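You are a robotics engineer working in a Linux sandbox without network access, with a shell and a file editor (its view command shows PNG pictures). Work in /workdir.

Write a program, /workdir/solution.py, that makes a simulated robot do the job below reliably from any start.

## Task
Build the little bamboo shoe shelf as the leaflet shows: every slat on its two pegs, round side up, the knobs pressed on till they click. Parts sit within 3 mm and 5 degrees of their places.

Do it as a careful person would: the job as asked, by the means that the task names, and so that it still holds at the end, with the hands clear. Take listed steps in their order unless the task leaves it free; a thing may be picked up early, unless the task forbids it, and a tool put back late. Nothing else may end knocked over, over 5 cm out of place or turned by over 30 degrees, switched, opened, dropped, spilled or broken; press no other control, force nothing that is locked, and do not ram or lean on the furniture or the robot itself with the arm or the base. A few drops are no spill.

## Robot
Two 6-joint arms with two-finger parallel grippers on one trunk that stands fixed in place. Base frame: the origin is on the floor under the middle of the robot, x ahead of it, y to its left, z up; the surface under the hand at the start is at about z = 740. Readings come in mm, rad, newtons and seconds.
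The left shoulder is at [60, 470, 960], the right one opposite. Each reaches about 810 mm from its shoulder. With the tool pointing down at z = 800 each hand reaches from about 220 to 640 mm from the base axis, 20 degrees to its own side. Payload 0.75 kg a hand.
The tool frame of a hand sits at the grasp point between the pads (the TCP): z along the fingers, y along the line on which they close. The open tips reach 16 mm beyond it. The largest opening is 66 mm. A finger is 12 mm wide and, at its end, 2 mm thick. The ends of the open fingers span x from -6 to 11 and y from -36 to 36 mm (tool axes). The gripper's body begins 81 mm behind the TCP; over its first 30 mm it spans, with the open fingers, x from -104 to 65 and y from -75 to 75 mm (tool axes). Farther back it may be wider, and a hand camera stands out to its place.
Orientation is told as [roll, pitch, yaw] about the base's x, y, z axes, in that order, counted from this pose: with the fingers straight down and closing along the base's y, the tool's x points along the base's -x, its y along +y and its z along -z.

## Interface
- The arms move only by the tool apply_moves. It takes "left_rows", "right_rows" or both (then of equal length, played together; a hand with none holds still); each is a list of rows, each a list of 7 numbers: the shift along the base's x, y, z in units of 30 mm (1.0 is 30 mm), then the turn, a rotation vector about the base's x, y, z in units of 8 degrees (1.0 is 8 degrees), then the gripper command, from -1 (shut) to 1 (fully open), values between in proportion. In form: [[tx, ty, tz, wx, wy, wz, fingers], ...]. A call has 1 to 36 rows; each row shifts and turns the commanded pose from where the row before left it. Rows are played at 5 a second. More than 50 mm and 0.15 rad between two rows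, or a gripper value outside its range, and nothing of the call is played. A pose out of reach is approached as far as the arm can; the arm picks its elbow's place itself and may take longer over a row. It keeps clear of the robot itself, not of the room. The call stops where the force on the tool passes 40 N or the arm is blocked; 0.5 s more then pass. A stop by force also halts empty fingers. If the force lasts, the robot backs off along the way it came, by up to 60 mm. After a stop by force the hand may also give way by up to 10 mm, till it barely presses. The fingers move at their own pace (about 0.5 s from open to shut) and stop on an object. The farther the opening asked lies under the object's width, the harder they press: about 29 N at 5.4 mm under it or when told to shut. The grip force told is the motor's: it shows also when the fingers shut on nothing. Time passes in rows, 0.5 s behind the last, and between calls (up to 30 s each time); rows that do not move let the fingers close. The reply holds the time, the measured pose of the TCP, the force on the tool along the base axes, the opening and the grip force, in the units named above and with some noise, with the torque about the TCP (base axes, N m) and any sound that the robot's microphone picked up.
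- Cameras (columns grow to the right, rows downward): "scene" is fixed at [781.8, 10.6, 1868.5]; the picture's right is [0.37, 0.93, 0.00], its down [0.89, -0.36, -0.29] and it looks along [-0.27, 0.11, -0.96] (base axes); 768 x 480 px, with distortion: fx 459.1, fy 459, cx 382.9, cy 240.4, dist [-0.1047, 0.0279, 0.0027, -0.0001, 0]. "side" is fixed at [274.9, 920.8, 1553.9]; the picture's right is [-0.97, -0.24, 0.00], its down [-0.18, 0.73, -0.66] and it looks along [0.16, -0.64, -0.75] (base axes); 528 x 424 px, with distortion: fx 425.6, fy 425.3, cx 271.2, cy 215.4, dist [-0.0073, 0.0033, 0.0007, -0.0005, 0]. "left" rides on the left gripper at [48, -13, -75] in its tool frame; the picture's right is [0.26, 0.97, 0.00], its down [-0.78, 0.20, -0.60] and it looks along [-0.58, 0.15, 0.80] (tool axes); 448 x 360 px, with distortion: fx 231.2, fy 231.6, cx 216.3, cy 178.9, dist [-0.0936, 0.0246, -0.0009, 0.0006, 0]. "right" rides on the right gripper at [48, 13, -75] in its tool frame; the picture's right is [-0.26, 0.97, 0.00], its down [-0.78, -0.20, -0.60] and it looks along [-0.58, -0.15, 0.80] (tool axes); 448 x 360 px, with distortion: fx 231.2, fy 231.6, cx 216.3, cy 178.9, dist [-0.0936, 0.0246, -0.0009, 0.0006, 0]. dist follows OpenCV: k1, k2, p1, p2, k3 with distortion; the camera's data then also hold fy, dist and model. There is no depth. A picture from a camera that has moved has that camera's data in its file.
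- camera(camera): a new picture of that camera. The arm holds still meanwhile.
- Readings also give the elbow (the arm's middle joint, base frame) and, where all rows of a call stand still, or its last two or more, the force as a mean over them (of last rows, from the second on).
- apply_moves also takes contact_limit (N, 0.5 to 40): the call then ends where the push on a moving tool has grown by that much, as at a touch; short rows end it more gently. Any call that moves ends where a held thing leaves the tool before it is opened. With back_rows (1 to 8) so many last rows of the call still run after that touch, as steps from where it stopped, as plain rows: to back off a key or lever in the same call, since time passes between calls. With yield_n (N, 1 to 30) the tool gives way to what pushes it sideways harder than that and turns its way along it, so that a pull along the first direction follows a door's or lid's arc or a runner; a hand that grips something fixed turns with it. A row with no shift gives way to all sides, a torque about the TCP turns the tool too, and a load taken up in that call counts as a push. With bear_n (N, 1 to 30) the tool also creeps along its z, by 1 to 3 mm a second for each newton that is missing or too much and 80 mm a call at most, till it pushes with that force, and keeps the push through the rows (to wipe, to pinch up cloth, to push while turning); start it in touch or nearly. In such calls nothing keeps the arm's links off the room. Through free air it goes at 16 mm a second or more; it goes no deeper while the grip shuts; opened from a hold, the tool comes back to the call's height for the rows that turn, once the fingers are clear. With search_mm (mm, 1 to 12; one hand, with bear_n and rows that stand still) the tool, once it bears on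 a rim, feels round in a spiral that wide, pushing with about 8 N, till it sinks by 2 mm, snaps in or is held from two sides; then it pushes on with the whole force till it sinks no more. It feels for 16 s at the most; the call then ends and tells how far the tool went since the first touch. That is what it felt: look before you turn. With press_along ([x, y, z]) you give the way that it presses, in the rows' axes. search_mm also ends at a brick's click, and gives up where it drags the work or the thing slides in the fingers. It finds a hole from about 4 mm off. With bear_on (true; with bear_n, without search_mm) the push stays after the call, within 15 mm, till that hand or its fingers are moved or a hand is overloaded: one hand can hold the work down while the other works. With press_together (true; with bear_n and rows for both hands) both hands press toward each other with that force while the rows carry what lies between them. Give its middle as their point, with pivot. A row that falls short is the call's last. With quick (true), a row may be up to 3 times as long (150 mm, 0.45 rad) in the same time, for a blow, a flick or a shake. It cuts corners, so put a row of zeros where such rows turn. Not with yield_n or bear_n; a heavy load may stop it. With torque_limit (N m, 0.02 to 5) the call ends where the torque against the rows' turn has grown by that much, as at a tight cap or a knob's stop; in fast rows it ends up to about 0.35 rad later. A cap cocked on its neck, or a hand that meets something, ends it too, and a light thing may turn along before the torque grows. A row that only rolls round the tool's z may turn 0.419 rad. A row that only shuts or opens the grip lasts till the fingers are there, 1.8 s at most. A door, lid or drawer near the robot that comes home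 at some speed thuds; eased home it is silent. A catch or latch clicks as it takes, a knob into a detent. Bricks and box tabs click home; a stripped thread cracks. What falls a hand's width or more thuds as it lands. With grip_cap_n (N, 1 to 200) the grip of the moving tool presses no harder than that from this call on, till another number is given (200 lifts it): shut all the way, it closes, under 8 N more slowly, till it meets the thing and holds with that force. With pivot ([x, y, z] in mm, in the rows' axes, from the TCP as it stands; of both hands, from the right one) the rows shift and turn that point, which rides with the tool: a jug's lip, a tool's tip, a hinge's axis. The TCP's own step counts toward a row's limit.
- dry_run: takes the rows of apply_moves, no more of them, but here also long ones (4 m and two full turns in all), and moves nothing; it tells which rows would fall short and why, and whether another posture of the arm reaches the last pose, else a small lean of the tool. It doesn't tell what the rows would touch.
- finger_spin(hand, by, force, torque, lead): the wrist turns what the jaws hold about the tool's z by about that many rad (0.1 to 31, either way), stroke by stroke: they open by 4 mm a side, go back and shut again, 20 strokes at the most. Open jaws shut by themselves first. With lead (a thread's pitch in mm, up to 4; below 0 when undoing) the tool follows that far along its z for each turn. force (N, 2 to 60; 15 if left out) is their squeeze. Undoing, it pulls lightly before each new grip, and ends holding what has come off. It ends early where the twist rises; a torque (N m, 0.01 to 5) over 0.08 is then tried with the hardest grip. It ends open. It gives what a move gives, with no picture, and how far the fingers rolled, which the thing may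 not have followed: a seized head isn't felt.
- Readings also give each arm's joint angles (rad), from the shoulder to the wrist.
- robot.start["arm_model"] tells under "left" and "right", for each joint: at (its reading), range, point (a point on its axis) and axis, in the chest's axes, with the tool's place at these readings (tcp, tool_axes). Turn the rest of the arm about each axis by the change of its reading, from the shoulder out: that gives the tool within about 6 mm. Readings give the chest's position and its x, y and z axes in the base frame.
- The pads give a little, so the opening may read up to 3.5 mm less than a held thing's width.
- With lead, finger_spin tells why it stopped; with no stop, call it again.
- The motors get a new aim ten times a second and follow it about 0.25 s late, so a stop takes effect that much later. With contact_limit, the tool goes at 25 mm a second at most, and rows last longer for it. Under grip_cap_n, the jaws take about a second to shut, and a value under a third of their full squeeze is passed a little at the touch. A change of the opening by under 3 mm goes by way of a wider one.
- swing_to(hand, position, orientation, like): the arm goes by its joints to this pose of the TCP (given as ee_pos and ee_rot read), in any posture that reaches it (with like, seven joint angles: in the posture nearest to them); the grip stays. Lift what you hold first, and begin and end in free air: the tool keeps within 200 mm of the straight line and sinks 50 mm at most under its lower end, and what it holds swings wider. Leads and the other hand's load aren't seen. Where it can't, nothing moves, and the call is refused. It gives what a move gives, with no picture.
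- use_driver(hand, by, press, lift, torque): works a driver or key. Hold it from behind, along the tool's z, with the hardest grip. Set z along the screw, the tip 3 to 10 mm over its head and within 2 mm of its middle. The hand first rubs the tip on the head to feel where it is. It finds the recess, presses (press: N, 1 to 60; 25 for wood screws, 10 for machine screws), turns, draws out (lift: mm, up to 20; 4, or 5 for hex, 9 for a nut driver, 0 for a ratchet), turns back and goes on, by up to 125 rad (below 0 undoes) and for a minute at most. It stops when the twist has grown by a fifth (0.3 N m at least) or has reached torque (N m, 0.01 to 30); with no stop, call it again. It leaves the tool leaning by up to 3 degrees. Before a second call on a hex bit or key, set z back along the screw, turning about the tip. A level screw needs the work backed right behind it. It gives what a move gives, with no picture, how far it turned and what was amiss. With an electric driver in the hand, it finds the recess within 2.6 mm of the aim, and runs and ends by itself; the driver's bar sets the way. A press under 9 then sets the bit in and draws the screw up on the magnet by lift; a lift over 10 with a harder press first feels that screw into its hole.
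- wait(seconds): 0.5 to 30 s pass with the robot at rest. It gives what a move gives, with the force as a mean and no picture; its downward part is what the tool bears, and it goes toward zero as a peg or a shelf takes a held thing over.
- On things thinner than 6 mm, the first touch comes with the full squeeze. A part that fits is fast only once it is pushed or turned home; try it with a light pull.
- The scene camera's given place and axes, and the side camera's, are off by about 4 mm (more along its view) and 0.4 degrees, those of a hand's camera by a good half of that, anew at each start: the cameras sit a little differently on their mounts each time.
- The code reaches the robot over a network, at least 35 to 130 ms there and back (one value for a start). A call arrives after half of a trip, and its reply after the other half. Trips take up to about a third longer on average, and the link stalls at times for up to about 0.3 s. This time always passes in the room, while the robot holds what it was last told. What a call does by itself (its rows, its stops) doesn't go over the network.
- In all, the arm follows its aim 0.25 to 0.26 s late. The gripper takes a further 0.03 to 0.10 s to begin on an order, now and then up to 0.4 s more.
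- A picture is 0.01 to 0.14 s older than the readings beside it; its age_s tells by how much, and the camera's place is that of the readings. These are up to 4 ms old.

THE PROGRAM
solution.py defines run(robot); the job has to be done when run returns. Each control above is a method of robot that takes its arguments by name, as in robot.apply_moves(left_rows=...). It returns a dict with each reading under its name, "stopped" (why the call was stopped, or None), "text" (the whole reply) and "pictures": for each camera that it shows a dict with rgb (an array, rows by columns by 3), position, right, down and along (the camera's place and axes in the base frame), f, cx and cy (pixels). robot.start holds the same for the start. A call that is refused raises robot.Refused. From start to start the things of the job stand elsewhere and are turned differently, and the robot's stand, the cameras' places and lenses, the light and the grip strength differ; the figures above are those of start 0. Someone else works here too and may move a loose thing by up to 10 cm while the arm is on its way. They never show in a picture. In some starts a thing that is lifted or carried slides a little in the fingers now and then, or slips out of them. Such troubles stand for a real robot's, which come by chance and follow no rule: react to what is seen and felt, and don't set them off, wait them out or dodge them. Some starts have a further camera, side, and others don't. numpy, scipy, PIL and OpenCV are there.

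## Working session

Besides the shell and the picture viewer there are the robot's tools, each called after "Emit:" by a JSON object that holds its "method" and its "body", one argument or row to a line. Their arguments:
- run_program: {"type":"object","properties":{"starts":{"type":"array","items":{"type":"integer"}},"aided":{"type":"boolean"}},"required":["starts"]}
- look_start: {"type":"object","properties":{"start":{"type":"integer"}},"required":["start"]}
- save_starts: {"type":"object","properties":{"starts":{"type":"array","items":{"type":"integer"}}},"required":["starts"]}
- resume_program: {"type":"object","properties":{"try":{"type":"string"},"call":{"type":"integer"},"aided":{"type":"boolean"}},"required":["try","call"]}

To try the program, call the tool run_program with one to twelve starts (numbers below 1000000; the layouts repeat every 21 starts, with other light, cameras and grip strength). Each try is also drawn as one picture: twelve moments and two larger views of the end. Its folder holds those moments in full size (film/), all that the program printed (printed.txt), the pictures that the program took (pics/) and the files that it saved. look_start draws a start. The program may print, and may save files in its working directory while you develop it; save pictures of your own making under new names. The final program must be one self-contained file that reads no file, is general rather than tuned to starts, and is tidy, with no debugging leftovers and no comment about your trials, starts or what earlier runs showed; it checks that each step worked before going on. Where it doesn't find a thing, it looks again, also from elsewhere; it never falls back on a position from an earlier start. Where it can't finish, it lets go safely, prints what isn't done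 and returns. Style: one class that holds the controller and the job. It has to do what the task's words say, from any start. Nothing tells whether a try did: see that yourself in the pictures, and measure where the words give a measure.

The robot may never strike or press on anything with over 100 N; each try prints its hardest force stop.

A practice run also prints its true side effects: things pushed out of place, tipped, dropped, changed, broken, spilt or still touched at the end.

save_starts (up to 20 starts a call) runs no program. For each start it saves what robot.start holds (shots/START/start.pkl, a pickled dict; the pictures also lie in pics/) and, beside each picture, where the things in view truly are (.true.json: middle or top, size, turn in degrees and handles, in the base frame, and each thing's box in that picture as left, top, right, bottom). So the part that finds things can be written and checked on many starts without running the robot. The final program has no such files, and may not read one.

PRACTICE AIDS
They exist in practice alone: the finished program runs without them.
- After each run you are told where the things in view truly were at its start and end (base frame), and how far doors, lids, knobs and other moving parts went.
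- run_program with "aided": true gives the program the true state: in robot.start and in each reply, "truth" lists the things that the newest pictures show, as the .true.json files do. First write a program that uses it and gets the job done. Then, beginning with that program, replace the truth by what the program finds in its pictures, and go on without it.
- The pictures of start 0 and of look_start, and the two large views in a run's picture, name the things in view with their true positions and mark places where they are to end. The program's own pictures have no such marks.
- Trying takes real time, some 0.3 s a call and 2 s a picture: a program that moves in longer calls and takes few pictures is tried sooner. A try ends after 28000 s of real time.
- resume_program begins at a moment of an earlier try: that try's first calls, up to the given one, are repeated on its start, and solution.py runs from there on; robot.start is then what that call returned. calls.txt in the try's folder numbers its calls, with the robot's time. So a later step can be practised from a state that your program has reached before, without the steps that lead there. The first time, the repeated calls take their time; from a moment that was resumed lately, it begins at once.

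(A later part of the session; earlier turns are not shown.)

```bash
cd /workdir && cat src/g_job.py
```

```text
    # ------------------------------------------------------------ picking and placing

    def calibrate(self, arm):
        """Looks at the frame from a few postures, which shows most of the arm's errors."""
        toward = self.pose(self.frame)[:2, 3] - arm.shoulder[:2, 3]
        views = (0, 400, 1010, 0, 0), (25, 370, 990, -15, -15), (5, 470, 990, 45, 0), (0, 480, 990, -30, 20)
        for swing, *posture in views:
            self.look_out(arm, np.arctan2(toward[Y], toward[X]) + arm.side * swing * DEG, *posture)
        self.park(arm)

    def sight(self, arm, part):
        """Looks at a part with the hand's camera; if it isn't there, it is lost."""
        before = self.pose(part)
        spread = doubt(8, up=0.2, roll=0.002, yaw=0.12) if self.on_table(part, before) else ASTRAY
        view = self.look(arm.name, [(part, spread)])
        there, seen = self.confirmed(view, part), self.pose(part)
        unsure = not there or part.strayed and self.on_table(part, before)
        if part.kind in ("knob", "post") and unsure and not (part.seat or part.sighted):
            if self.try_rests(view, part, before):
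                there = True
            elif there:
                self.set_pose(part, seen, ON_TABLE)
        if not there:
            self.dismiss(part, before)
            raise Trouble(f"a {part.kind} isn't where it was")
        part.sighted = True
        return view

    def try_rests(self, view, part, pose):
        """From afar it doesn't show which way a round part has toppled: tries all ways in a close picture."""
        spot = pose @ inv(min(rests(part.kind), key=lambda rest: abs(rest[Z, Z] - pose[Z, Z])))
        self.lose(part)
        return self.try_poses(view, part, [pose, *spot @ rests(part.kind)], doubt(3, up=1, roll=0.02, yaw=0.15), 0.45)

    def inspect(self, slat):
        """Finds out which way up a stray slat lies. From one side, upside down looks like rolled: it takes both."""
        arm = min(self.arms, key=lambda arm: sum(self.plan_side_view(arm, slat, side).cost for side in (1, -1))
                  + 2 * slat.setbacks * self.random.random())
        self.park(self.arms[arm.side > 0])
        arm.asked, faces = WIDTH["slat"] + 11, None
        for side, spread in ((1, doubt(3, roll=0.15)), (-1, doubt(3, roll=0.012))):
            self.travel(arm, self.angles_for(arm, self.plan_side_view(arm, slat, side).tool))
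            view, seen = self.sight(arm, slat), self.pose(slat)
            faces = faces or [Record(pose=seen @ rest, score=0) for rest in rests("slat")]
            for face in faces * 2:
                self.set_pose(slat, face.pose, spread)
                support = self.fit(view, [slat], self.mean)[1].get(slat.number)
                face.pose, face.score = self.pose(slat), face.score + (support.score if support else 0)
            self.set_pose(slat, seen, ASTRAY / 2)
        self.set_pose(slat, max(faces, key=lambda face: face.score).pose, doubt(2, roll=0.02))

    def pick(self, move):
        arm, part, table = move.arm, move.part, self.grasps[move.part.kind]

        def tool(back):
            return self.pose(part) @ move.spin @ table.approach[move.grasp] @ shift(z=-back)

        if part.kind == "slat" and part.strayed and not part.sighted:
            self.inspect(part)
            return
        self.park(self.arms[arm.side > 0])
        arm.asked, near = table.opening[move.grasp], {"slat": 16, "rail": 26, "post": 30, "knob": 28}[part.kind]
        self.travel(arm, self.angles_for(arm, tool(BACK_OFF)))
        axis = self.pose(part)[:3, Z]
        self.sight(arm, part)
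        if self.pose(part)[:3, Z] @ axis < 0.9:
            return
        self.straight_to(arm, tool(near + 4))
        self.sight(arm, part)
        seat = None if part.seat or part.kind == "knob" else self.seat_under(part)
        if seat:
            self.put_in_seat(part, seat)
            self.straight_to(arm, self.tool(arm) @ shift(z=near - BACK_OFF))
            return
        if self.miss(arm, tool(near + 4), [PAD]) > 1.5:
            self.ease_to(arm, tool(near), [PAD], 1.5, 3)
        for _ in range(3):
            self.straight_to(arm, tool(0), 5)
            error = apply(self.tool(arm), [PAD])[0] - apply(tool(0), [PAD])[0]
            if norm(error[:2]) < 2 and -2 < error[Z] < 1:
                break
        arm.picked_at, arm.aim, self.heard = self.tool(arm), None, ""
        self.set_opening(arm, 0)
        if not WIDTH[part.kind] - 6 < arm.opening < table.opening[move.grasp] - 3:
            raise Trouble(f"the fingers missed a {part.kind}")
        self.take_load(arm, part, table.rough[move.grasp])
        self.straight_to(arm, shift(z=self.lift_height(part.kind)) @ self.tool(arm), 6)
        self.check_load(arm)

    def take_load(self, arm, part, rough):
        """Notes a part as held, squared up between the pads."""
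        pose = inv(self.tool(arm)) @ self.pose(part)
        if part.kind in ("post", "knob"):
            twist = np.cross(pose[:3, Z], unit(pose[:3, Z] * [1, 0, 1]))
        else:
            across = pose[:3, Y if part.kind == "slat" else X]
            twist = np.cross(across, [0, np.sign(across[Y]), 0])
            twist *= np.arcsin(norm(twist)) / max(norm(twist), 1e-9)
        pose = nudge(shift(*PAD), [0, 0, 0, *twist]) @ shift(*-PAD) @ pose
        pose[Y, 3] = 0
        base = part.seat and part.seat.base
        if base is self.holder:
            part.seat.place = shift(*(inv(self.pose(base)) @ self.pose(part))[:3, 3])
        self.unseat(part)
        if base:
            self.loosen(base, JOSTLE)
        part.arm, arm.load, part.moves, part.leeway = arm, part, part.moves + 1, 0.0
        self.set_pose(part, pose, doubt())
        self.loosen(part, doubt(2, roll=0.08) if rough else doubt(0.8, 0.5, roll=0.015, pitch=0.025))

    def turn_over(self, giver):
        """Passes a slat that is held upside down to the other hand, which takes it by its round side."""
        part, taker = giver.load, self.arms[giver.side > 0]
        self.park(taker)
        (pose, hold), taker.asked = self.plan_meeting(giver, taker), WIDTH["slat"] + 18
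        self.travel(giver, self.angles_for(giver, pose @ inv(self.own_pose(part))))
        self.travel(taker, self.angles_for(taker, self.pose(part) @ hold @ shift(z=-BACK_OFF)))
        for back, unsure in ((30, 5), (14, 1), (-0.5, 0.5)):
            self.cov[taker.wander, taker.wander] += np.diag(np.square(doubt(unsure, roll=unsure / 200)))
            view, prior = self.take_picture(taker.name), self.mean
            self.seek(view, [part])
            cov, view.support = self.fit(view, [part], prior)
            if not self.confirmed(view, part, 0.6):
                self.mean = prior
                raise Trouble("the slat in the other hand can't be made out")
            self.cov = cov
            self.straight_to(taker, self.pose(part) @ hold @ shift(z=-back), 5)
        self.set_opening(taker, 0)
        if not WIDTH["slat"] - 6 < taker.opening < WIDTH["slat"] + 5:
            raise Trouble("the fingers missed the slat in the other hand")
        taken_at = giver.picked_at @ self.own_pose(part) @ UPSIDE_DOWN
        self.take_load(taker, part, rough=False)
        giver.load, taker.aim, taker.picked_at = None, None, taken_at @ inv(self.own_pose(part))
        self.let_go(giver, WIDTH["slat"] + 18)
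        self.park(giver)
        return taker

    @staticmethod
    def grips(arm):
        return bool(arm.load) and arm.opening > WIDTH[arm.load.kind] - 8

    def check_load(self, arm, seat=None):
        """Makes sure that the load is still held and the seat still there, and finds how the load sits."""
        part = arm.load
        if not self.grips(arm):
            raise Trouble(f"a {part.kind} has slipped out")
        self.loosen(part, doubt(0.3, 0.15, roll=0.003, pitch=0.006))
        view = self.look(arm.name, [(part, IN_HAND[part.kind])] + ([(seat.base, ON_TABLE)] if seat else []))
        if not self.confirmed(view, part, 0.35):
            raise Trouble(f"the held {part.kind} can't be made out")
        base = seat and view.support.get(seat.base.number)
        if base and base.points > 40 and base.share < 0.35:
            raise Trouble(f"the {seat.base.kind} isn't where it was")

    def let_go(self, arm, opening):
        self.set_opening(arm, opening)
        self.straight_to(arm, self.tool(arm) @ shift(z=-BACK_OFF))

    def target(self, arm, plan, height):
        """The tool pose that holds the load so high over its place."""
        goal = self.seat_pose(plan.place.seat) if plan.place.seat else plan.place.pose
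        return shift(z=height) @ goal @ plan.spin @ inv(self.own_pose(arm.load))

    def load_errors(self, arm, plan):
        """Where the load's holes, or its foot, are from their places."""
        marks = apply(self.own_pose(arm.load), MARKS[arm.load.kind])
        return apply(self.tool(arm), marks) - apply(self.target(arm, plan, 0), marks)

    def line_up(self, arm, plan, height, offset):
        for _ in range(3):
            marks = apply(self.own_pose(arm.load), MARKS[arm.load.kind])
            self.ease_to(arm, offset @ self.target(arm, plan, height), marks, 0.9, 4)
            self.check_load(arm, plan.place.seat)
            if self.miss(arm, offset @ self.target(arm, plan, height), marks) < 1.3:
                break

    def clicked(self):
        return self.heard.rfind("snap") > self.heard.rfind("pop")

    def lower(self, arm, plan, heights, offset=np.eye(4)):
        """Takes the load down by stages till it is held up, presses a knob on till it clicks, then eases off."""
        lead, self.heard = joint_angles(inv(arm.shoulder) @ arm.command) - arm.angles, ""
        for height in heights:
            self.straight_to(arm, offset @ self.target(arm, plan, height), 3)
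            if self.load_errors(arm, plan)[:, Z].mean() > height + 4.2:
                break
        for _ in range(6 if arm.load.kind == "knob" and plan.place.seat else 0):
            height = self.load_errors(arm, plan)[0, Z]
            if not self.clicked() and -5 < height < 9:
                self.straight_to(arm, offset @ self.target(arm, plan, height - 4), 3)
        self.play(arm, [arm.shoulder @ links(arm.angles + lead)[-1]], rest=1)

    def stays_on(self, arm, plan):
        """Lets go of a knob that has clicked; if it pops at that, grips it and presses it on again."""
        for _ in range(2):
            self.set_opening(arm, WIDTH["knob"] + 11)
            if self.clicked():
                return True
            self.set_opening(arm, 0)
            self.lower(arm, plan, [-1])
        return False

    def insert(self, arm, plan):
        """Lowers the load onto its pegs or into its hole; where it is held up, lifts it and aims anew."""
        part, seat = arm.load, plan.place.seat
        depth = self.seat_depth(part.kind)
        self.straight_to(arm, self.target(arm, plan, depth + 12))
        self.check_load(arm, seat)
        for attempt in range(8):
            offset = shift(*0.35 * max(attempt - 1, 0) * np.array([np.cos(2.4 * attempt), np.sin(2.4 * attempt)]))
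            self.line_up(arm, plan, depth + 4, offset)
            self.lower(arm, plan, np.linspace(depth - 5, -1, 2 + int(depth // 18)), offset)
            self.loosen(seat.base, JOSTLE)
            self.sway(seat)
            if part.kind == "knob" and self.clicked() and self.stays_on(arm, plan):
                return
            self.loosen(part, doubt(0.4, 0.2, roll=SWING[part.kind] / 3, pitch=SWING[part.kind]))
            self.cov[arm.wander, arm.wander] += np.diag(np.square(doubt(1.5, roll=0.005)))
            self.check_load(arm, seat)
            heights = self.load_errors(arm, plan)[:, Z]
            if self.clicked() if part.kind == "knob" else heights.max() < depth / 2 - 1.5:
                return
            self.straight_to(arm, shift(z=depth + 9 - heights.min()) @ self.tool(arm), 4)
            self.sway(seat)
            self.check_load(arm, seat)
        raise Trouble(f"a {part.kind} won't go into its place")

    def put(self, arm, plan):
        part, seat, arm.aim = arm.load, plan.place.seat, plan.place
        self.travel(arm, self.angles_for(arm, self.target(arm, plan, self.lift_height(part.kind) + 5)))
        self.check_load(arm, seat)
        if seat:
            self.insert(arm, plan)
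        else:
            self.straight_to(arm, self.target(arm, plan, 8))
            self.lower(arm, plan, (0, -1.5))
        self.release(arm, plan.place)

    def release(self, arm, place):
        part, seat, pose = arm.load, place.seat, self.pose(arm.load)
        self.set_opening(arm, WIDTH[part.kind] + 11)
        part.arm = arm.load = None
        if seat:
            self.put_in_seat(part, seat)
            self.sway(seat)
        else:
            lying = flat(*pose[:2, 3], heading(pose), place.pose[Z, 3])
            self.set_pose(part, lying, ON_TABLE * [0.4, 0.4, 1, 1, 1, 0.6])
        self.straight_to(arm, self.tool(arm) @ shift(z=-BACK_OFF))
        if seat and part.kind == "knob":
            home = self.clicked()
        else:
            self.sight(arm, part)
            home = not seat or self.seat_error(part, seat) < 5
        if not home:
            self.unseat(part)
            raise Trouble(f"a {part.kind} hasn't gone home")

    def seat_error(self, part, seat):
        marks, wanted = apply(self.pose(part), MARKS[part.kind]), apply(self.seat_pose(seat), MARKS[part.kind])
        return min(norm(marks[::way] - wanted, axis=1).max() for way in (1, -1))

    def seat_under(self, part):
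        """The free seat, if any, in which a stray part turns out to be home."""
        return next((seat for seat in self.due_step()
                     if seat.kind == part.kind and not seat.part and self.seat_error(part, seat) < 2.5), None)

    # ------------------------------------------------------------ the job

    def due_step(self):
        """The seats of the leaflet's first step that isn't complete."""
        return next((seats for seats in self.steps if not all(seat.part for seat in seats)), None)

    def spare_parts(self):
        """Parts that wait for a seat; a post in a hole that isn't due yet may still be moved on."""
        holes = self.steps[1] + self.holder_seats
        waiting = holes[[bool(seat.part) for seat in holes].index(False):]
        return [part for part in self.parts[2:] if not part.lost and not part.arm
                and (not part.seat or any(part.seat is seat for seat in waiting))]

    def best_move(self, parts, **options):
        """The cheapest move among parts of one kind, by way of stopovers where going straight is awkward."""
        moves = [Record(cost=np.inf)]
        for relay in (False, True) if parts else ():
            for part in parts:
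                moves.append(self.plan_move(part, self.onward_costs(part, relay, **options)))
                if moves[-1].cost < (np.inf if relay else 1.5):
                    break
            best = min(moves, key=lambda move: move.cost)
            if best.cost < (np.inf if relay else 11):
                return best
        return None

    def move_aside(self, part):
        """A move to a stopover from which the part can be fetched when the last of its kind is due."""
        last = max(step for step, seats in enumerate(self.steps) if seats[0].kind == part.kind)
        return self.best_move([part], coming=self.built_before(last), detour=np.inf)

    def clear_way(self, part):
        """A move that takes away a loose part which keeps the hands from this one."""
        for other in self.spare_parts() if np.isinf(self.pick_costs(part).min()) else ():
            if other is not part and not other.seat and norm(self.pose(other)[:2, 3] - self.pose(part)[:2, 3]) < 300:
                other.lost = True
                helps = np.isfinite(self.pick_costs(part).min())
                other.lost = False
                if helps:
                    self.keep_clear.append((self.pose(part), np.array([120, 120, 10])))
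                    move = self.move_aside(other)
                    if move:
                        return move
        return None

    def squeeze_in(self, part):
        """Lets the hand brush the neighbours of a part that no grasp reaches otherwise; tells whether that helps."""
        while np.isinf(self.pick_costs(part).min()):
            if part.leeway >= MOST_LEEWAY:
                return False
            part.leeway += MOST_LEEWAY / 3
        return part.leeway > 0

    def prepare(self, spare):
        """A move that lays a part ready which couldn't go straight to its seat once the posts stand."""
        for kind in ("slat", "knob", "rail"):
            for pair in self.share_out([part for part in spare if part.kind == kind]):
                if pair.extra >= RELAY_COST and pair.part.moves < 2 + pair.part.setbacks:
                    move = self.move_aside(pair.part) or self.clear_way(pair.part)
                    move = move or self.squeeze_in(pair.part) and self.move_aside(pair.part)
                    if move and (not move.part.moves or move.cost < pair.now + pair.extra + 3):
                        return move
        return None

    def next_move(self, step):
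        """Strays go first, then the parts that are best used in this step."""
        if self.frame.lost:
            raise Trouble("the frame isn't found")
        spare = sorted(self.spare_parts(), key=lambda part: part.setbacks)
        due = [part for part in spare if part.kind == step[0].kind]
        pairs = [] if step is self.steps[1] else self.share_out(due)
        strays = [part for part in spare if not part.seat and not self.on_table(part, self.pose(part))]
        move = self.best_move([part for part in strays if part.kind == step[0].kind])
        move = move or next(filter(None, (self.move_aside(part) for part in strays if not part.sighted)), None)
        if not move and step is self.steps[1] and not any(seat.part for seat in step):
            move = self.prepare(spare)
        if not move and step is self.steps[0]:
            move = self.best_move([pair.part for pair in pairs if not pair.seat.anchors])
        if not move and step is self.steps[2] and due:
            move = self.best_move([max(due, key=lambda part: self.pick_costs(part, self.built_before(3)).min())])
        move = move or self.best_move(due) or next(filter(None, map(self.clear_way, due)), None)
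        move = move or self.best_move([part for part in due if self.squeeze_in(part)])
        if not move:
            self.search_anew(due)
            raise Trouble(f"no {step[0].kind} can be brought to its place")
        return move

    def search_anew(self, due):
        """Gives up strays that may be lookalikes or, if there are none, allows again the places ruled out before."""
        doubtful = [part for part in due if part.strayed and not part.sighted]
        for part in doubtful:
            self.dismiss(part, self.pose(part))
        if not doubtful:
            self.phantoms = []

    def bring(self, arm, onward=None):
        """Puts the load into a seat or, if that isn't due or keeps failing, somewhere to wait."""
        part = arm.load
        if part.kind == "slat" and self.own_pose(part)[Z, Z] > 0:
            arm = self.turn_over(arm)
        plan = onward and self.plan_put(arm, onward)
        if not plan or plan.cost > 25:
            detour = np.inf if part.kind != self.due_step()[0].kind else 50 * (part.setbacks % 3 == 2)
            plan = self.plan_put(arm, self.onward_costs(part, True, detour=detour))
        if not np.isfinite(plan.cost):
            raise Trouble(f"the {part.kind} sits badly in the fingers")
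        self.put(arm, plan)

    def give_back(self, arm):
        """Sets the load down by touch where it was taken."""
        above = shift(z=self.lift_height(arm.load.kind) + 20) @ arm.picked_at
        try:
            self.travel(arm, self.angles_for(arm, above))
            drop = np.linspace(0, arm.picked_at[Z, 3] - self.tool(arm)[Z, 3], 20)
            self.play(arm, shift(z=drop) @ arm.command, contact_limit=8)
        except Trouble as trouble:
            print("Setting down:", trouble)
        self.forget_load(arm)

    def forget_load(self, arm):
        part, arm.load = arm.load, None
        part.home, part.arm, self.mean[part.slot] = self.pose(part), None, 0
        self.lose(part)
        self.let_go(arm, WIDTH[part.kind] + 14)

    def recover(self):
        """Gets the hands clear, finds all parts anew, and goes on with a load that is still held."""
        for arm in self.arms:
            if arm.load and not self.grips(arm):
                self.forget_load(arm)
            elif arm.load and arm.load.kind == "knob" and arm.aim and self.clicked():
                self.release(arm, arm.aim)
            elif arm.load and arm.load.setbacks % 4 == 0:
                self.straight_to(arm, shift(z=self.lift_height(arm.load.kind)) @ self.tool(arm), 5)
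                self.give_back(arm)
            elif arm.load and not arm.parked:
                self.straight_to(arm, shift(z=self.lift_height(arm.load.kind)) @ self.tool(arm), 5)
            elif not arm.parked:
                self.let_go(arm, max(arm.asked, arm.opening + 11) if arm.asked == 0 else arm.asked)
        self.survey()
        for arm in self.arms:
            if arm.load:
                self.bring(arm)

    def get_ready(self):
        """Finds the parts, learns the arms' errors and settles the order of the posts."""
        self.survey(thorough=False)
        if self.frame.lost or self.holder.lost:
            raise Trouble("the frame or the holder of the posts isn't found")
        for arm in self.arms:
            self.calibrate(arm)
        if self.missing():
            self.survey()
        side = np.sign(self.pose(self.holder)[Y, 3] - self.pose(self.frame)[Y, 3])
        self.steps[1].sort(key=lambda seat: (side * seat.place[Y, 3], -seat.place[X, 3]))
        self.ready = True

    def advance(self, step):
        """Moves one part; when that completes a step of the leaflet, checks the whole table."""
        move = self.next_move(step)
        self.current = move.part
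        self.pick(move)
        if move.arm.load:
            self.bring(move.arm, move.onward)
            self.phantoms = []
        if step is not self.due_step():
            self.survey()

    def build(self):
        """Works through the leaflet. Whatever goes wrong, it gets clear, looks again and goes on from there."""
        upset, setbacks = False, 0
        for _ in range(MOST_MOVES):
            try:
                if upset:
                    self.recover()
                upset = False
                if not self.ready:
                    self.get_ready()
                if not self.due_step():
                    return
                self.advance(self.due_step())
            except Exception as trouble:
                print("Setback:", trouble)
                upset, setbacks = True, setbacks + 1
                self.current.setbacks += 1
                if setbacks >= MOST_SETBACKS:
                    return

    def finish(self):
        """Sets down what is still held, gets both hands clear and tells what isn't done."""
        for arm, action in product(self.arms, (self.give_back, self.park)):
            try:
                if arm.load or action == self.park:
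                    action(arm)
            except Exception as trouble:
                print("While getting clear:", trouble)
        for name, seats in zip(("lower slats", "posts", "top rails", "knobs", "upper slats"), self.steps):
            missing = sum(not seat.part for seat in seats)
            if missing:
                print(f"Not done: {missing} of the {len(seats)} {name}.")
        if not self.due_step():
            print("The shelf is built.")


def run(robot):
    builder = ShelfBuilder(robot)
    builder.build()
    builder.finish()
```

```bash
cd /workdir && cat dv.py ov.py t108.py mk.sh sub.py; grep -E 'PICK|PUT|TROUBLE|SURVEY|!!' runs/026_start93/dev.txt | head -40
```

```text
exec(open('/workdir/maindev.py').read()); _src=open('/workdir/src/z_dev.py').read()
exec(_src[:_src.index("@wrap('look')")]+_src[_src.index("def f1("):_src.index("def lastF")])
class Fake:
    def __init__(s,pic,name): s.p={name:pic}
    def camera(s,camera): return {'pictures':s.p}
def st(run,n):
    before,pic,name,w=pickle.load(open(f'/workdir/runs/{run}/st/{n:03d}.pkl','rb'))
    if pic['rgb'].ndim<3: pic['rgb']=cv2.imdecode(pic['rgb'],1)
    b=loads(before,Fake(pic,name))
    by={p.number:p for p in b.parts}; return b,name,[(by[k],s) for k,s in w]
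exec(open('/workdir/dv.py').read())
run,cols,sc=sys.argv[1],int(sys.argv[2]),float(sys.argv[3]); ims=[]
for n in sys.argv[4:]:
    r=run
    if ':' in n: r,n=n.split(':')
    raw=n.endswith('r'); k=int(n.rstrip('r')); b,name,w=st(r,k); v=b.look(name,w)
    if raw: v=Record(picture=v.picture,camera=v.camera)
    elif b.visible_bodies(v): m=b.mean; b.fit(v,b.visible_bodies(v),m)
    im=np.ascontiguousarray(overlay(v)); im=cv2.resize(im,(int(896*sc),int(720*sc)) if cols>1 else None,fx=sc,fy=sc,interpolation=cv2.INTER_AREA); cv2.putText(im,r[-7:]+':'+n,(4,16),0,.6,(0,255,255),2); ims.append(im)
while len(ims)%cols: ims.append(ims[0]*0)
cv2.imwrite('/workdir/v/a.png',np.vstack([np.hstack(ims[i:i+cols]) for i in range(0,len(ims),cols)]))
exec(open('main.py').read())
import glob,json
T={80:((435,87,-89),[(433,137,780),(436,-13,910),(434,137,910),(436,38,780),(433,187,910),(434,87,780),(432,187,780),(435,37,910),(435,86,910),(436,-13,780),(367,85,901),(503,88,901),(364,231,840),(500,234,840),(369,-59,840)]),
81:((440,135,-90),[(440,135,780),(441,86,910),(439,185,780),(441,36,780),(439,235,780),(441,36,910),(441,186,910),(439,86,780),(440,136,910),(441,236,910),(372,136,901),(509,135,901),(373,280,840),(509,281,840),(372,-9,840)]),
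82:((451,42,-92),[(452,93,780),(449,-8,780),(452,92,911),(448,-58,911),(454,142,780),(448,-58,780),(451,42,911),(452,43,780),(454,143,911),(450,-8,911),(383,45,901),(519,40,901),(387,190,840),(523,185,840),(379,-101,840)]),
83:((429,-20,-92),[(429,-20,780),(427,-69,780),(431,30,911),(427,-70,911),(431,30,780),(430,-20,911),(432,81,911),(425,-120,780),(432,81,780),(425,-119,911),(497,-22,901),(361,-17,901),(366,128,840),(503,123,840),(356,-162,840)]),
84:((437,129,-93),[(437,129,780),(439,179,780),(442,229,910),(443,229,780),(440,178,910),(432,28,910),(438,128,910),(432,29,780),(435,79,780),(436,78,910),(506,125,901),(370,132,901),(376,276,840),(513,271,840),(362,-13,840)]),
85:((479,132,-93),[(482,181,910),(476,81,910),(484,232,780),(478,131,910),(484,232,910),(473,32,910),(481,182,780),(476,82,780),(478,132,780),(473,33,780),(411,136,901),(546,128,901),(419,281,840),(555,273,840),(403,-9,840)]),
86:((426,34,-91),[(428,134,780),(425,34,780),(427,84,910),(426,-17,780),(427,34,910),(426,-17,910),(427,134,910),(424,-66,780),(427,84,780),(426,-66,910),(358,35,901),(494,33,901),(495,178,840),(357,-110,840),(360,180,840)]),
88:((490,131,-94),[(496,231,780),(491,132,910),(492,181,780),(493,181,910),(496,231,910),(484,31,910),(489,131,780),(487,82,910),(487,81,780),(484,32,780),(422,135,901),(558,127,901),(431,280,840),(567,272,840),(413,-10,840)]),
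89:((441,80,-91),[(442,130,780),(440,80,910),(443,180,910),(439,30,780),(443,180,780),(440,30,910),(442,130,910),(439,-20,780),(440,81,780),(439,-19,910),(373,82,901),(509,79,901),(376,226,840),(512,224,840),(370,-63,840)]),
90:((447,82,-91),[(447,132,780),(446,33,910),(447,82,910),(446,-18,780),(448,183,910),(445,-17,910),(448,132,910),(447,33,780),(447,182,780),(447,82,780),(379,84,901),(515,81,901),(381,228,840),(517,226,840),(377,-62,840)]),
94:((443,140,-93),[(444,140,780),(438,40,780),(449,238,910),(439,39,910),(443,139,910),(449,239,780),(446,189,910),(441,88,910),(440,90,780),(445,190,780),(376,142,901),(512,135,901),(383,287,840),(519,280,840),(368,-2,840)]),
96:((477,133,-90),[(478,233,911),(476,83,911),(477,133,911),(476,83,780),(479,232,780),(477,33,780),(477,133,780),(476,33,911),(477,183,780),(477,183,911),(545,133,901),(409,133,901),(410,278,840),(546,278,840),(408,-12,840)])}
N=np.array([(0,y,z) for y in range(-100,101,50) for z in (780,910)]+[(x,0,901) for x in(-68,68)]+[(x,y,840) for x in(-68,68) for y in(-145,145)],float)
ims=[]
for n,((x,y,a),P) in T.items():
    W=apply(flat(x,y,(a+90)*DEG,0),N); D=norm(np.array(P)[:,None]-W,axis=2); r,c=linear_sum_assignment(D); print(n,'worst mm %.1f'%D[r,c].max(),end=' | ')
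    f=sorted(glob.glob(f'runs/025_start{n}/pics/*_scene.png'))[-1]; j=json.load(open(f[:-3]+'json')); im=cv2.imread(f)
    if n==80: print(list(j))
    pic=dict(j); pic.setdefault('f',j.get('fx')); pic['rgb']=im
    u=project(pic,apply(inv(camera_pose(pic)),[[x,y,850]]))[0].astype(int)
    c=cv2.resize(cv2.getRectSubPix(im,(200,160),(float(u[0]),float(u[1]))),None,fx=2.3,fy=2.3,interpolation=cv2.INTER_CUBIC); cv2.putText(c,str(n),(4,20),0,.7,(0,255,255),2); ims.append(c)
cv2.imwrite('v/a.png',np.vstack([np.hstack(ims[i:i+4]) for i in range(0,12,4)]))
#!/bin/bash
cd /workdir/src; cat [a-h]_*.py > ../main.py
# the dev build keeps the fitted edges for overlays
sed 's/^        good = (clarity > 0.25)/        view.edges = edges; view.good = good = (clarity > 0.25)/' ../main.py > ../maindev.py
if [ "$1" = final ]; then cp ../main.py ../solution.py; else cat ../maindev.py z_dev.py $1 > ../solution.py; fi; python3 -m py_compile ../solution.py
def sub(f,*pairs):
    f='/workdir/src/'+f; s=open(f).read()
    for a,b in zip(pairs[::2],pairs[1::2]):
        assert s.count(a)==1,(f,a,s.count(a)); s=s.replace(a,b)
    open(f,'w').write(s)
def cut(f,a,b,new):
    f='/workdir/src/'+f; s=open(f).read(); assert s.count(a)==1,(f,a,s.count(a)); i=s.index(a); j=s.index(b,i+1) if b else len(s)
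    open(f,'w').write(s[:i]+new+s[j:])
SURVEY 4 []
PICK c24 slat35 at [355 384 740] left cost 0.0 tcp [-26 0 18] tilt 0 skew 0 rough 0 aside 0.0 t81
PUT c32 slat35 frame[0 -50 36] cost 0.0
PICK c48 slat31 at [351 437 740] left cost 0.0 tcp [-26 0 18] tilt 0 skew 0 rough 0 aside 0.0 t147
PUT c59 slat31 frame[0 0 36] cost 0.0
PICK c75 slat38 at [394 -18 740] left cost 0.3 tcp [-30 0 19] tilt 12 skew 0 rough 0 aside 0.0 t209
PUT c85 slat38 frame[0 50 36] cost 0.0
PICK c101 slat32 at [363 -258 740] right cost 8.5 tcp [-53 0 19] tilt 40 skew 0 rough 0 aside 0.0 t282
PUT c112 slat32 frame[0 -100 36] cost 6.4
PICK c128 slat39 at [719 482 740] left cost 9.5 tcp [-17 0 15] tilt -36 skew -44 rough 1 aside 0.0 t383
PUT c140 slat39 frame[0 100 36] cost 0.0
TROUBLE 223 a slat won't go into its place
SURVEY 226 [('slat39', '[129 758 1113 -102 39]')]
PUT c226 slat39 frame[0 100 36] cost 0.0
TROUBLE 304 a slat won't go into its place
SURVEY 307 [('slat39', '[125 744 1109 -102 45]')]
PUT c307 slat39 frame[0 100 36] cost 50.0
TROUBLE 394 a slat won't go into its place
SURVEY 398 [('slat39', '[128 755 1104 -101 30]')]
PUT c398 slat39 frame[0 100 36] cost 0.0
TROUBLE 473 a slat won't go into its place
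  !! 477 {'stopped': "stopped in row 9 (left hand): the force on the tool changed by as much as was asked; the commanded pose now lies on the row's line, as far along as the tool got", 'stopped in row 9 (left hand)': "the force on the tool changed by as much as was asked; the commanded pose now lies on the row's line, as far along as the tool got"}
SURVEY 482 [('slat39', '[711 497 740 34 0]')]
PICK c482 slat33 at [336 -196 740] right cost 5.3 tcp [-26 0 18] tilt 0 skew 0 rough 0 aside 0.0 t1498
PUT c490 slat33 table[392 -20 0] cost 5.4
PICK c499 slat33 at [393 -20 740] left cost 0.3 tcp [-30 0 19] tilt 12 skew 0 rough 0 aside 0.0 t1536
PUT c512 slat33 frame[0 100 36] cost 0.0
SURVEY 530 []
PICK c530 slat40 at [319 -140 740] right cost 6.8 tcp [-26 0 18] tilt 0 skew 0 rough 0 aside 0.0 t1624
PUT c540 slat40 table[392 -20 0] cost 6.8
PICK c549 knob43 at [504 -202 740] right cost 5.0 tcp [4 0 22] tilt 0 skew 0 rough 0 aside 0.0 t1675
PUT c561 knob43 table[242 -35 0] cost 5.0
PICK c570 knob44 at [538 -269 740] right cost 5.5 tcp [4 0 22] tilt 0 skew 0 rough 0 aside 0.0 t1730
TROUBLE 572 a knob isn't where it was
SURVEY 577 [('knob44', '[486 -277 740 0 0]')]
PICK c577 knob44 at [486 -277 740] right cost 6.2 tcp [1 0 23] tilt 12 skew 0 rough 0 aside 0.0 t1757
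PUT c587 knob44 table[242 -95 0] cost 5.5
PICK c596 post25 at [503 419 747] left cost 0.4 tcp [-0 0 125] tilt 19 skew 0 rough 0 aside 0.0 t1805
PUT c608 post25 frame[68 -145 18] cost 0.2
PICK c623 post26 at [500 475 747] left cost 0.0 tcp [4 0 124] tilt 0 skew 0 rough 0 aside 0.0 t1879
```

```bash
cd /workdir && sed -n '/^PICK c128/,/^TROUBLE 223/p' runs/026_start93/dev.txt | cut -c1-220 | head -50; echo; grep -E 'TROUBLE' runs/026_start*/dev.txt | cut -c1-150; cat src/z_dev.py | sed -n 1,132p | cut -c1-200
```

```text
PICK c128 slat39 at [719 482 740] left cost 9.5 tcp [-17 0 15] tilt -36 skew -44 rough 1 aside 0.0 t383
   travel right c128-130 q[-1.35 -0.30 1.75 0.00 1.69 0.00] left [-4.7 5.9 -25.3][0.3 1.0 0.1]
   travel left c130-132 q[-0.09 0.90 1.15 0.67 0.70 2.05] left [6.6 1.6 14.4][0.7 -3.2 0.2]
  look#42 c133 left agree 0.99 n3 slat39:0.99/0.85/133 0.1s
   sight moved [0.8 -0.1 -0.1][-0.0 0.0 -0.0]
    to c134 [26.2 12.1 -12.7][0.6 -3.3 0.2] left [-0.1 -2.2 0.6][0.0 -0.2 -0.7] F[-17 1 5]
  look#43 c135 left agree 0.98 n3 slat39:0.98/0.81/165 0.1s
   sight moved [0.2 0.0 -0.0][-0.0 -0.0 -0.0]
    ease c135-136 [2.0 -0.6 -3.1]>[0.3 1.4 -1.2][0.2 0.0 0.0]
    to c137 [8.1 6.5 -14.2][0.2 0.0 0.0] left [-0.3 1.6 -1.0][0.0 0.1 0.3] F[-20 0 4]
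   opening 0 c138 -> 22.1 20.1
    to c139 [0.0 0.0 32.3][0.0 0.0 0.0] left [0.1 -0.9 4.3][-0.1 -0.3 0.3] F[20 -2 -8]
  look#44 c140 left agree 1.00 n3 slat39:0.83/0.55/225 0.5s
   load moved [-3.2 -0.1 -2.0][-1.1 -1.2 0.7] open 22.1
PUT c140 slat39 frame[0 100 36] cost 0.0
   travel left c140-142 q[-0.38 0.77 1.31 -0.18 1.71 -0.30] left [-1.1 -2.4 -10.9][-2.4 -3.3 -0.5]
  look#45 c143 left agree 0.85 n8 frame23:0.90/0.70/167 slat39:0.79/0.46/224 0.5s
   load moved [0.1 0.1 0.1][-0.0 -0.1 -0.1] open 22.1
    to c144 [-1.9 -2.9 -26.3][-2.4 -3.4 -0.4] left [-1.1 0.7 -1.4][0.4 0.7 0.1] F[15 -6 -4]
  look#46 c145 left agree 0.77 n7 frame23:0.83/0.66/214 slat39:0.83/0.52/223 finger-13:0.44/0.39/52 1.3s
   load moved [0.0 -0.0 -0.0][-0.1 -0.0 -0.1] open 22.1
    ease c145-149 [-0.8 1.1 -9.6]>[1.0 -2.2 1.0][-0.2 -0.9 -0.7][-0.8 0.7 1.6][0.3 0.1 -0.5][0.2 -0.1 -0.3]
  look#47 c150 left agree 0.71 n7 frame23:0.76/0.64/220 slat39:0.82/0.54/224 finger-13:0.33/0.31/52 1.8s
   load moved [0.0 -0.0 0.0][-0.1 -0.1 -0.2] open 22.1
    to c151 [0.5 0.2 -9.5][0.0 -0.1 -0.4] left [0.6 -0.6 -4.8][0.0 -0.1 0.1] F[-6 2 11]
   SEAT off [-0.7 0.4 9.9 -0.7 0.7 10.2] F[7 -3 7]
  look#48 c153 left agree 0.74 n7 frame23:0.76/0.67/214 slat39:0.85/0.55/218 finger-13:0.32/0.30/53 1.7s
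   load moved [-0.2 -0.0 -0.2][0.2 -0.7 -0.2] open 21.9
    to c154 [0.0 0.0 9.6][0.0 0.0 0.0] left [1.3 -1.7 1.1][-0.4 -0.4 0.2] F[3 -1 -6]
  look#49 c155 left agree 0.75 n7 frame23:0.80/0.67/215 slat39:0.85/0.54/220 finger-13:0.42/0.37/53 1.5s
   load moved [0.1 -0.0 0.1][-0.0 -0.1 -0.1] open 21.9
    ease c155-157 [2.2 -2.5 -4.4]>[2.3 -0.3 2.1][0.4 0.2 -1.4][-0.1 -0.0 0.2]
  look#50 c158 left agree 0.74 n7 frame23:0.81/0.70/219 slat39:0.84/0.55/219 finger-13:0.38/0.36/53 0.8s
   load moved [0.0 -0.0 0.1][-0.0 -0.1 -0.1] open 21.9
    to c159 [0.3 0.3 -10.2][-0.2 0.1 0.2] left [1.5 0.6 -3.5][0.2 -0.2 -0.1] F[3 -1 10]
    to c160 [1.5 0.6 -9.8][0.2 -0.2 -0.1] left [0.2 0.7 -5.7][0.3 -0.4 0.2] F[-16 6 19]
   SEAT off [-0.6 -1.0 3.9 -0.6 -0.7 5.0] F[5 -3 8]
  look#51 c162 left agree 0.70 n7 frame23:0.72/0.64/210 slat39:0.81/0.52/235 finger-13:0.21/0.23/48 1.4s
   load moved [2.3 -0.0 -1.2][0.1 2.9 -0.6] open 21.9
    to c163 [0.0 0.0 17.7][0.0 0.0 0.0] left [0.5 -0.9 1.2][-0.4 -0.2 -0.2] F[6 -3 -6]
  look#52 c164 left agree 0.80 n7 frame23:0.83/0.71/211 slat39:0.80/0.48/234 finger-13:0.35/0.30/48 0.6s
   load moved [0.0 -0.0 -0.1][-0.1 -0.1 -0.1] open 21.9
    ease c164-168 [2.2 -0.9 -9.0]>[1.8 -0.8 0.6][2.2 -0.8 0.8][1.1 0.1 0.3][-0.9 0.4 0.3][0.0 -0.0 -0.1]
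  look#53 c169 left agree 0.74 n7 frame23:0.80/0.70/215 slat39:0.81/0.51/235 finger-13:0.42/0.37/48 0.8s
   load moved [0.0 -0.0 -0.1][0.0 -0.1 0.0] open 21.9
    ease c169-172 [-1.2 0.5 0.3]>[0.3 -1.5 0.8][0.8 1.1 -1.1][-0.4 0.1 -1.0][0.1 0.1 -0.0]
  look#54 c173 left agree 0.73 n7 frame23:0.78/0.67/218 slat39:0.80/0.51/235 finger-13:0.42/0.38/48 1.2s
   load moved [0.0 -0.0 -0.1][0.0 -0.1 0.0] open 21.9
    to c174 [-0.2 0.1 -10.0][0.1 0.2 -0.0] left [0.5 -0.3 -4.6][0.1 -0.1 0.1] F[-6 3 11]
   SEAT off [-1.0 -0.1 9.6 -1.0 0.1 10.1] F[-7 3 6]

runs/026_start100/dev.txt:TROUBLE 388 the held rail can't be made out
runs/026_start100/dev.txt:TROUBLE 395 the held rail can't be made out
runs/026_start100/dev.txt:TROUBLE 433 a rail isn't where it was
runs/026_start101/dev.txt:TROUBLE 114 the left arm stopped: stopped in row 13 (left hand): the held thing left the tool; the commanded pose is now the
runs/026_start101/dev.txt:TROUBLE 121 a slat isn't where it was
runs/026_start101/dev.txt:TROUBLE 127 a slat isn't where it was
runs/026_start106/dev.txt:TROUBLE 587 the right arm stopped: stopped in row 9 (right hand): the held thing left the tool; the commanded pose is now th
runs/026_start107/dev.txt:TROUBLE 206 the rail sits badly in the fingers
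runs/026_start107/dev.txt:TROUBLE 210 the rail sits badly in the fingers
runs/026_start107/dev.txt:TROUBLE 211 the rail sits badly in the fingers
runs/026_start107/dev.txt:TROUBLE 212 the rail sits badly in the fingers
runs/026_start107/dev.txt:TROUBLE 419 a knob isn't where it was
runs/026_start107/dev.txt:TROUBLE 474 no knob can be brought to its place
runs/026_start108/dev.txt:TROUBLE 65 a slat has slipped out
runs/026_start108/dev.txt:TROUBLE 73 a slat isn't where it was
runs/026_start108/dev.txt:TROUBLE 598 a slat has slipped out
runs/026_start108/dev.txt:TROUBLE 610 the held slat can't be made out
runs/026_start93/dev.txt:TROUBLE 223 a slat won't go into its place
runs/026_start93/dev.txt:TROUBLE 304 a slat won't go into its place
runs/026_start93/dev.txt:TROUBLE 394 a slat won't go into its place
runs/026_start93/dev.txt:TROUBLE 473 a slat won't go into its place
runs/026_start93/dev.txt:TROUBLE 572 a knob isn't where it was
runs/026_start93/dev.txt:TROUBLE 860 the left arm stopped: left hand out of reach, approached as far as the arm can
runs/026_start95/dev.txt:TROUBLE 413 the fingers missed a knob
runs/026_start95/dev.txt:TROUBLE 553 the left arm stopped: stopped in row 9 (left hand): the held thing left the tool; the commanded pose is now the m
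runs/026_start97/dev.txt:TROUBLE 31 the left arm stopped: stopped in row 9 (left hand): the held thing left the tool; the commanded pose is now the me
runs/026_start97/dev.txt:TROUBLE 120 the right arm stopped: stopped in row 10 (right hand): the held thing left the tool; the commanded pose is now th
runs/026_start97/dev.txt:TROUBLE 412 the left arm stopped: stopped in row 12 (left hand): the held thing left the tool; the commanded pose is now the 
runs/026_start99/dev.txt:TROUBLE 229 a slat won't go into its place

# ======== development only
import pickle, time, traceback, os, sys, functools
np.set_printoptions(suppress=True, linewidth=200, precision=2)
class Dev:
    limit=9000; n=0; calls=0; f=None; t0=time.time(); log=[]
def L(*a):
    import builtins
    if Dev.f is None: Dev.f=open('dev.txt','w')
    builtins.print(*a,file=Dev.f,flush=True)
def nm(b): return f"{b.kind}{b.number//6}"
def overlay(view,sc=2):
    im=cv2.resize(np.ascontiguousarray(view.picture['rgb'][:,:,::-1]),None,fx=sc,fy=sc,interpolation=cv2.INTER_CUBIC)
    if hasattr(view,'edges'):
        for u,g in zip(view.edges.pixel,view.good):
            cv2.circle(im,tuple(int(round(((x+.5)*sc-.5)*8)) for x in u),6,(0,255,0) if g else (0,0,255),-1,cv2.LINE_AA,3)
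    return im[::-1,::-1] if view.camera.arm else im
import io
class Pk(pickle.Pickler):
    def persistent_id(s,o): return s.ids.get(id(o))
def dumps(b):
    f=io.BytesIO(); p=Pk(f); p.ids={id(v):k for k,v in b.models.items()}; p.dump({k:v for k,v in vars(b).items() if k not in('robot','models','grasps')}); return f.getvalue()
def loads(data,robot=None):
    b=ShelfBuilder.__new__(ShelfBuilder); Dev.models=getattr(Dev,'models',None) or models(); b.models=Dev.models; b.grasps={k:grasp_table(k) for k in WIDTH}; b.robot=robot
    u=pickle.Unpickler(io.BytesIO(data)); u.persistent_load=lambda k:b.models[k]; vars(b).update(u.load())
    vars(b).setdefault('ready',True); vars(b).setdefault('phantoms',[]); vars(b).setdefault('heard',''); vars(b).setdefault('lookalikes',0)
    for p in b.parts: vars(p).setdefault('sighted',False); vars(p).setdefault('leeway',0.0); vars(p).setdefault('strayed',bool(p.setbacks))
    for a in b.arms: vars(a).setdefault('aim',None)
    for c in b.cameras.values():
        old=c.swell; n=old.stop-old.start
        if n<len(COLOURS):
            c.swell=b.new_unknowns([.12]*len(COLOURS)); i=np.arange(len(b.mean)); i[c.swell.start:c.swell.start+n]=np.arange(old.start,old.stop); b.mean=b.mean[i]; b.cov=b.cov[np.ix_(i,i)]
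    return b
def wrap(name):
    def deco(f):
        old=getattr(ShelfBuilder,name)
        setattr(ShelfBuilder,name,lambda self,*a,**k:f(old,self,*a,**k))
    return deco
@wrap('look')
def _(old,self,name,watched=()):
    before=dumps(self); t=time.process_time(); v=old(self,name,watched); Dev.n+=1
    bodies=self.visible_bodies(v); S=v.support
    if not getattr(Dev,'off',0):
        os.makedirs('st',exist_ok=True); pic=dict(v.picture); pic['rgb']=cv2.imencode('.png',pic['rgb'])[1]
        pickle.dump((before,pic,name,[(w.number,s) for w,s in watched]),open(f'st/{Dev.n:03d}.pkl','wb'))
    L(f'  look#{Dev.n} c{Dev.calls} {name} agree {self.agreement([b for b in bodies if not b.arm],S):.2f} n{len(S)}',' '.join(f'{nm(b)}:{S[b.number].share:.2f}/{S[b.number].score:.2f}/{S[b.number].poi
    return v
class Late(BaseException): pass
import builtins
def print(*a,**k):
    builtins.print(*a,**k)
    if a[0]=='Setback:':
        L('TROUBLE',Dev.calls,a[1])
        if not isinstance(a[1],Trouble): L(traceback.format_exc())
class Spy:
    def __init__(s,r): s.r=r; s.start=r.start; s.Refused=r.Refused
    def __getattr__(s,k):
        def f(**kw):
            if time.time()-Dev.t0>Dev.limit: raise Late
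            rep=getattr(s.r,k)(**kw); Dev.calls+=1
            Dev.log.append((k,kw,{a:b for a,b in rep.items() if a not in('pictures',)}))
            extra={a:b for a,b in rep.items() if not a.startswith(('left_','right_','chest')) and 'joints allow' not in a and a not in('text','time_s','pictures','truth') and b}
            if extra and k!='dry_run': L('  !!',Dev.calls,extra)
            if k=='camera' and kw['camera']=='scene' and not os.path.exists('scene.pkl'): pickle.dump((s.start,rep),open('scene.pkl','wb'))
            return rep
        return f
def dev_run(robot,body):
    b=ShelfBuilder(Spy(robot))
    try: body(b)
    except (Exception,Late): L(traceback.format_exc()); print(traceback.format_exc().splitlines()[-1])
    finish(b)
def finish(b):
    pickle.dump(dumps(b),open('end.pkl','wb')); print('seated',[sum(bool(s.part) for s in st) for st in b.steps],'calls',Dev.calls)
    pickle.dump(Dev.log,open('calls.pkl','wb')); L('real',round(time.time()-Dev.t0),'cpu',round(time.process_time()),'seated',[sum(bool(s.part) for s in st) for st in b.steps])
def f1(v,k=1): return '['+' '.join(f'{x:.{k}f}' for x in np.ravel(v))+']'
def g6(v): return f1(v[:3])+f1(np.array(v[3:])/DEG)
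def lastF(arm):
    r=[x[2] for x in Dev.log if x[0]=='apply_moves'][-1]; return f1(r.get(arm.name+'_mean force',r[arm.name+'_ft_force']),0)
@wrap('straight_to')
def _(old,self,arm,tool,*a):
    e0=gap(tool,self.tool(arm)); r=old(self,arm,tool,*a); L(f'    to c{Dev.calls} {g6(e0)} left {g6(gap(tool,self.tool(arm)))} F{lastF(arm)}'); return r
@wrap('travel')
def _(old,self,arm,goal):
    c=Dev.calls; r=old(self,arm,goal); L(f'   travel {arm.name} c{c}-{Dev.calls} q{f1(goal,2)} left {g6(gap(self.true_links(arm,goal)[-1],self.true_links(arm,arm.angles)[-1]))}'); return r
@wrap('set_opening')
def _(old,self,arm,o):
    r=old(self,arm,o); L(f'   opening {o:.0f} c{Dev.calls} -> {arm.opening} {r[arm.name+"_finger_force"]}'); return r
@wrap('pick')
def _(old,self,m):
    pickle.dump(dumps(self),open(f'b{Dev.calls:04d}.pkl','wb')) if not getattr(Dev,'off',0) else 0
    t=self.grasps[m.part.kind]; G=t.held[m.grasp]; L(f'PICK c{Dev.calls} {nm(m.part)} at {f1(self.pose(m.part)[:3,3],0)} {m.arm.name} cost {m.cost:.1f} tcp {f1(G[:3,3],0)} tilt {np.arccos(-G[2,2])*np.
@wrap('put')
def _(old,self,arm,p):
    s=p.place.seat; L(f'PUT c{Dev.calls} {nm(arm.load)} {s.name[0]+f1(s.name[1:],0) if s else "table"+f1([*p.place.pose[:2,3],heading(p.place.pose)/DEG],0)} cost {p.cost:.1f}'); return old(self,arm,p)
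@wrap('check_load')
def _(old,self,arm,*s):
    part=arm.load; a=self.own_pose(part)@shift(); c=inv(a)@shift(*PAD)
    try: return old(self,arm,*s)
    finally:
        if part.arm: L(f'   load moved {g6(gap(self.own_pose(part)@c,shift(*PAD)))} open {arm.opening}')
@wrap('lower')
def _(old,self,arm,plan,*a): old(self,arm,plan,*a); L(f'   SEAT off {f1(self.load_errors(arm,plan))} F{lastF(arm)}')
@wrap('ease_to')
def _(old,self,arm,tool,*a):
    c=Dev.calls; Dev.tr=[]; e0=gap(tool,self.tool(arm)); old(self,arm,tool,*a); L(f'    ease c{c}-{Dev.calls} {f1(e0[:3])}>'+''.join(f1(gap(tool,t)[:3]) for t in Dev.tr)+f1(gap(tool,self.tool(arm))[3:
@wrap('follow')
def _(old,self,arm,*a):
    r=old(self,arm,*a); getattr(Dev,'tr',[]).append(self.tool(arm)); return r
@wrap('sight')
def _(old,self,arm,part):
    a=self.pose(part)
    try: return old(self,arm,part)
    finally: L(f'   sight moved {g6(gap(self.pose(part),a))}'+(f' seat {g6(gap(self.pose(part),self.pose(part.seat.base)@part.seat.place))}' if part.seat else ''))
@wrap('survey')
def _(old,self,**k):
    a={p.number:(p.lost,None if p.lost else self.pose(p)) for p in self.parts}; old(self,**k)
    L('SURVEY',Dev.calls,[(nm(p),'lost' if p.lost else f1([*self.pose(p)[:3,3],heading(self.pose(p))/DEG,np.arccos(self.pose(p)[2,2].clip(-1,1))/DEG],0)) for p in self.parts if p.lost or (Dev.calls>9 
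def resume(robot,path,body):
    Dev.calls=int(path[-8:-4]); Dev.n=500
    b=loads(pickle.load(open('/workdir/runs/'+path,'rb')),Spy(robot))
    try: body(b)
    except (Exception,Late): L(traceback.format_exc()); print(traceback.format_exc().splitlines()[-1])
    finish(b)
@wrap('take_picture')
def _(old,self,name):
    v=old(self,name)
    if any(a.load and a.name!=name and not a.parked for a in self.arms) and name!='scene':
        Dev.h=getattr(Dev,'h',0)+1; pickle.dump((dumps(self),v.picture,name,[]),open(f'st/{900+Dev.h}.pkl','wb')) if os.path.isdir('st') else 0; L('  handover look',900+Dev.h,Dev.calls)
    return v
@wrap('turn_over')
def _(old,self,arm):
    pickle.dump(dumps(self),open(f'b{Dev.calls:04d}.pkl','wb')); L('TURNOVER',Dev.calls,arm.name); return old(self,arm)
```

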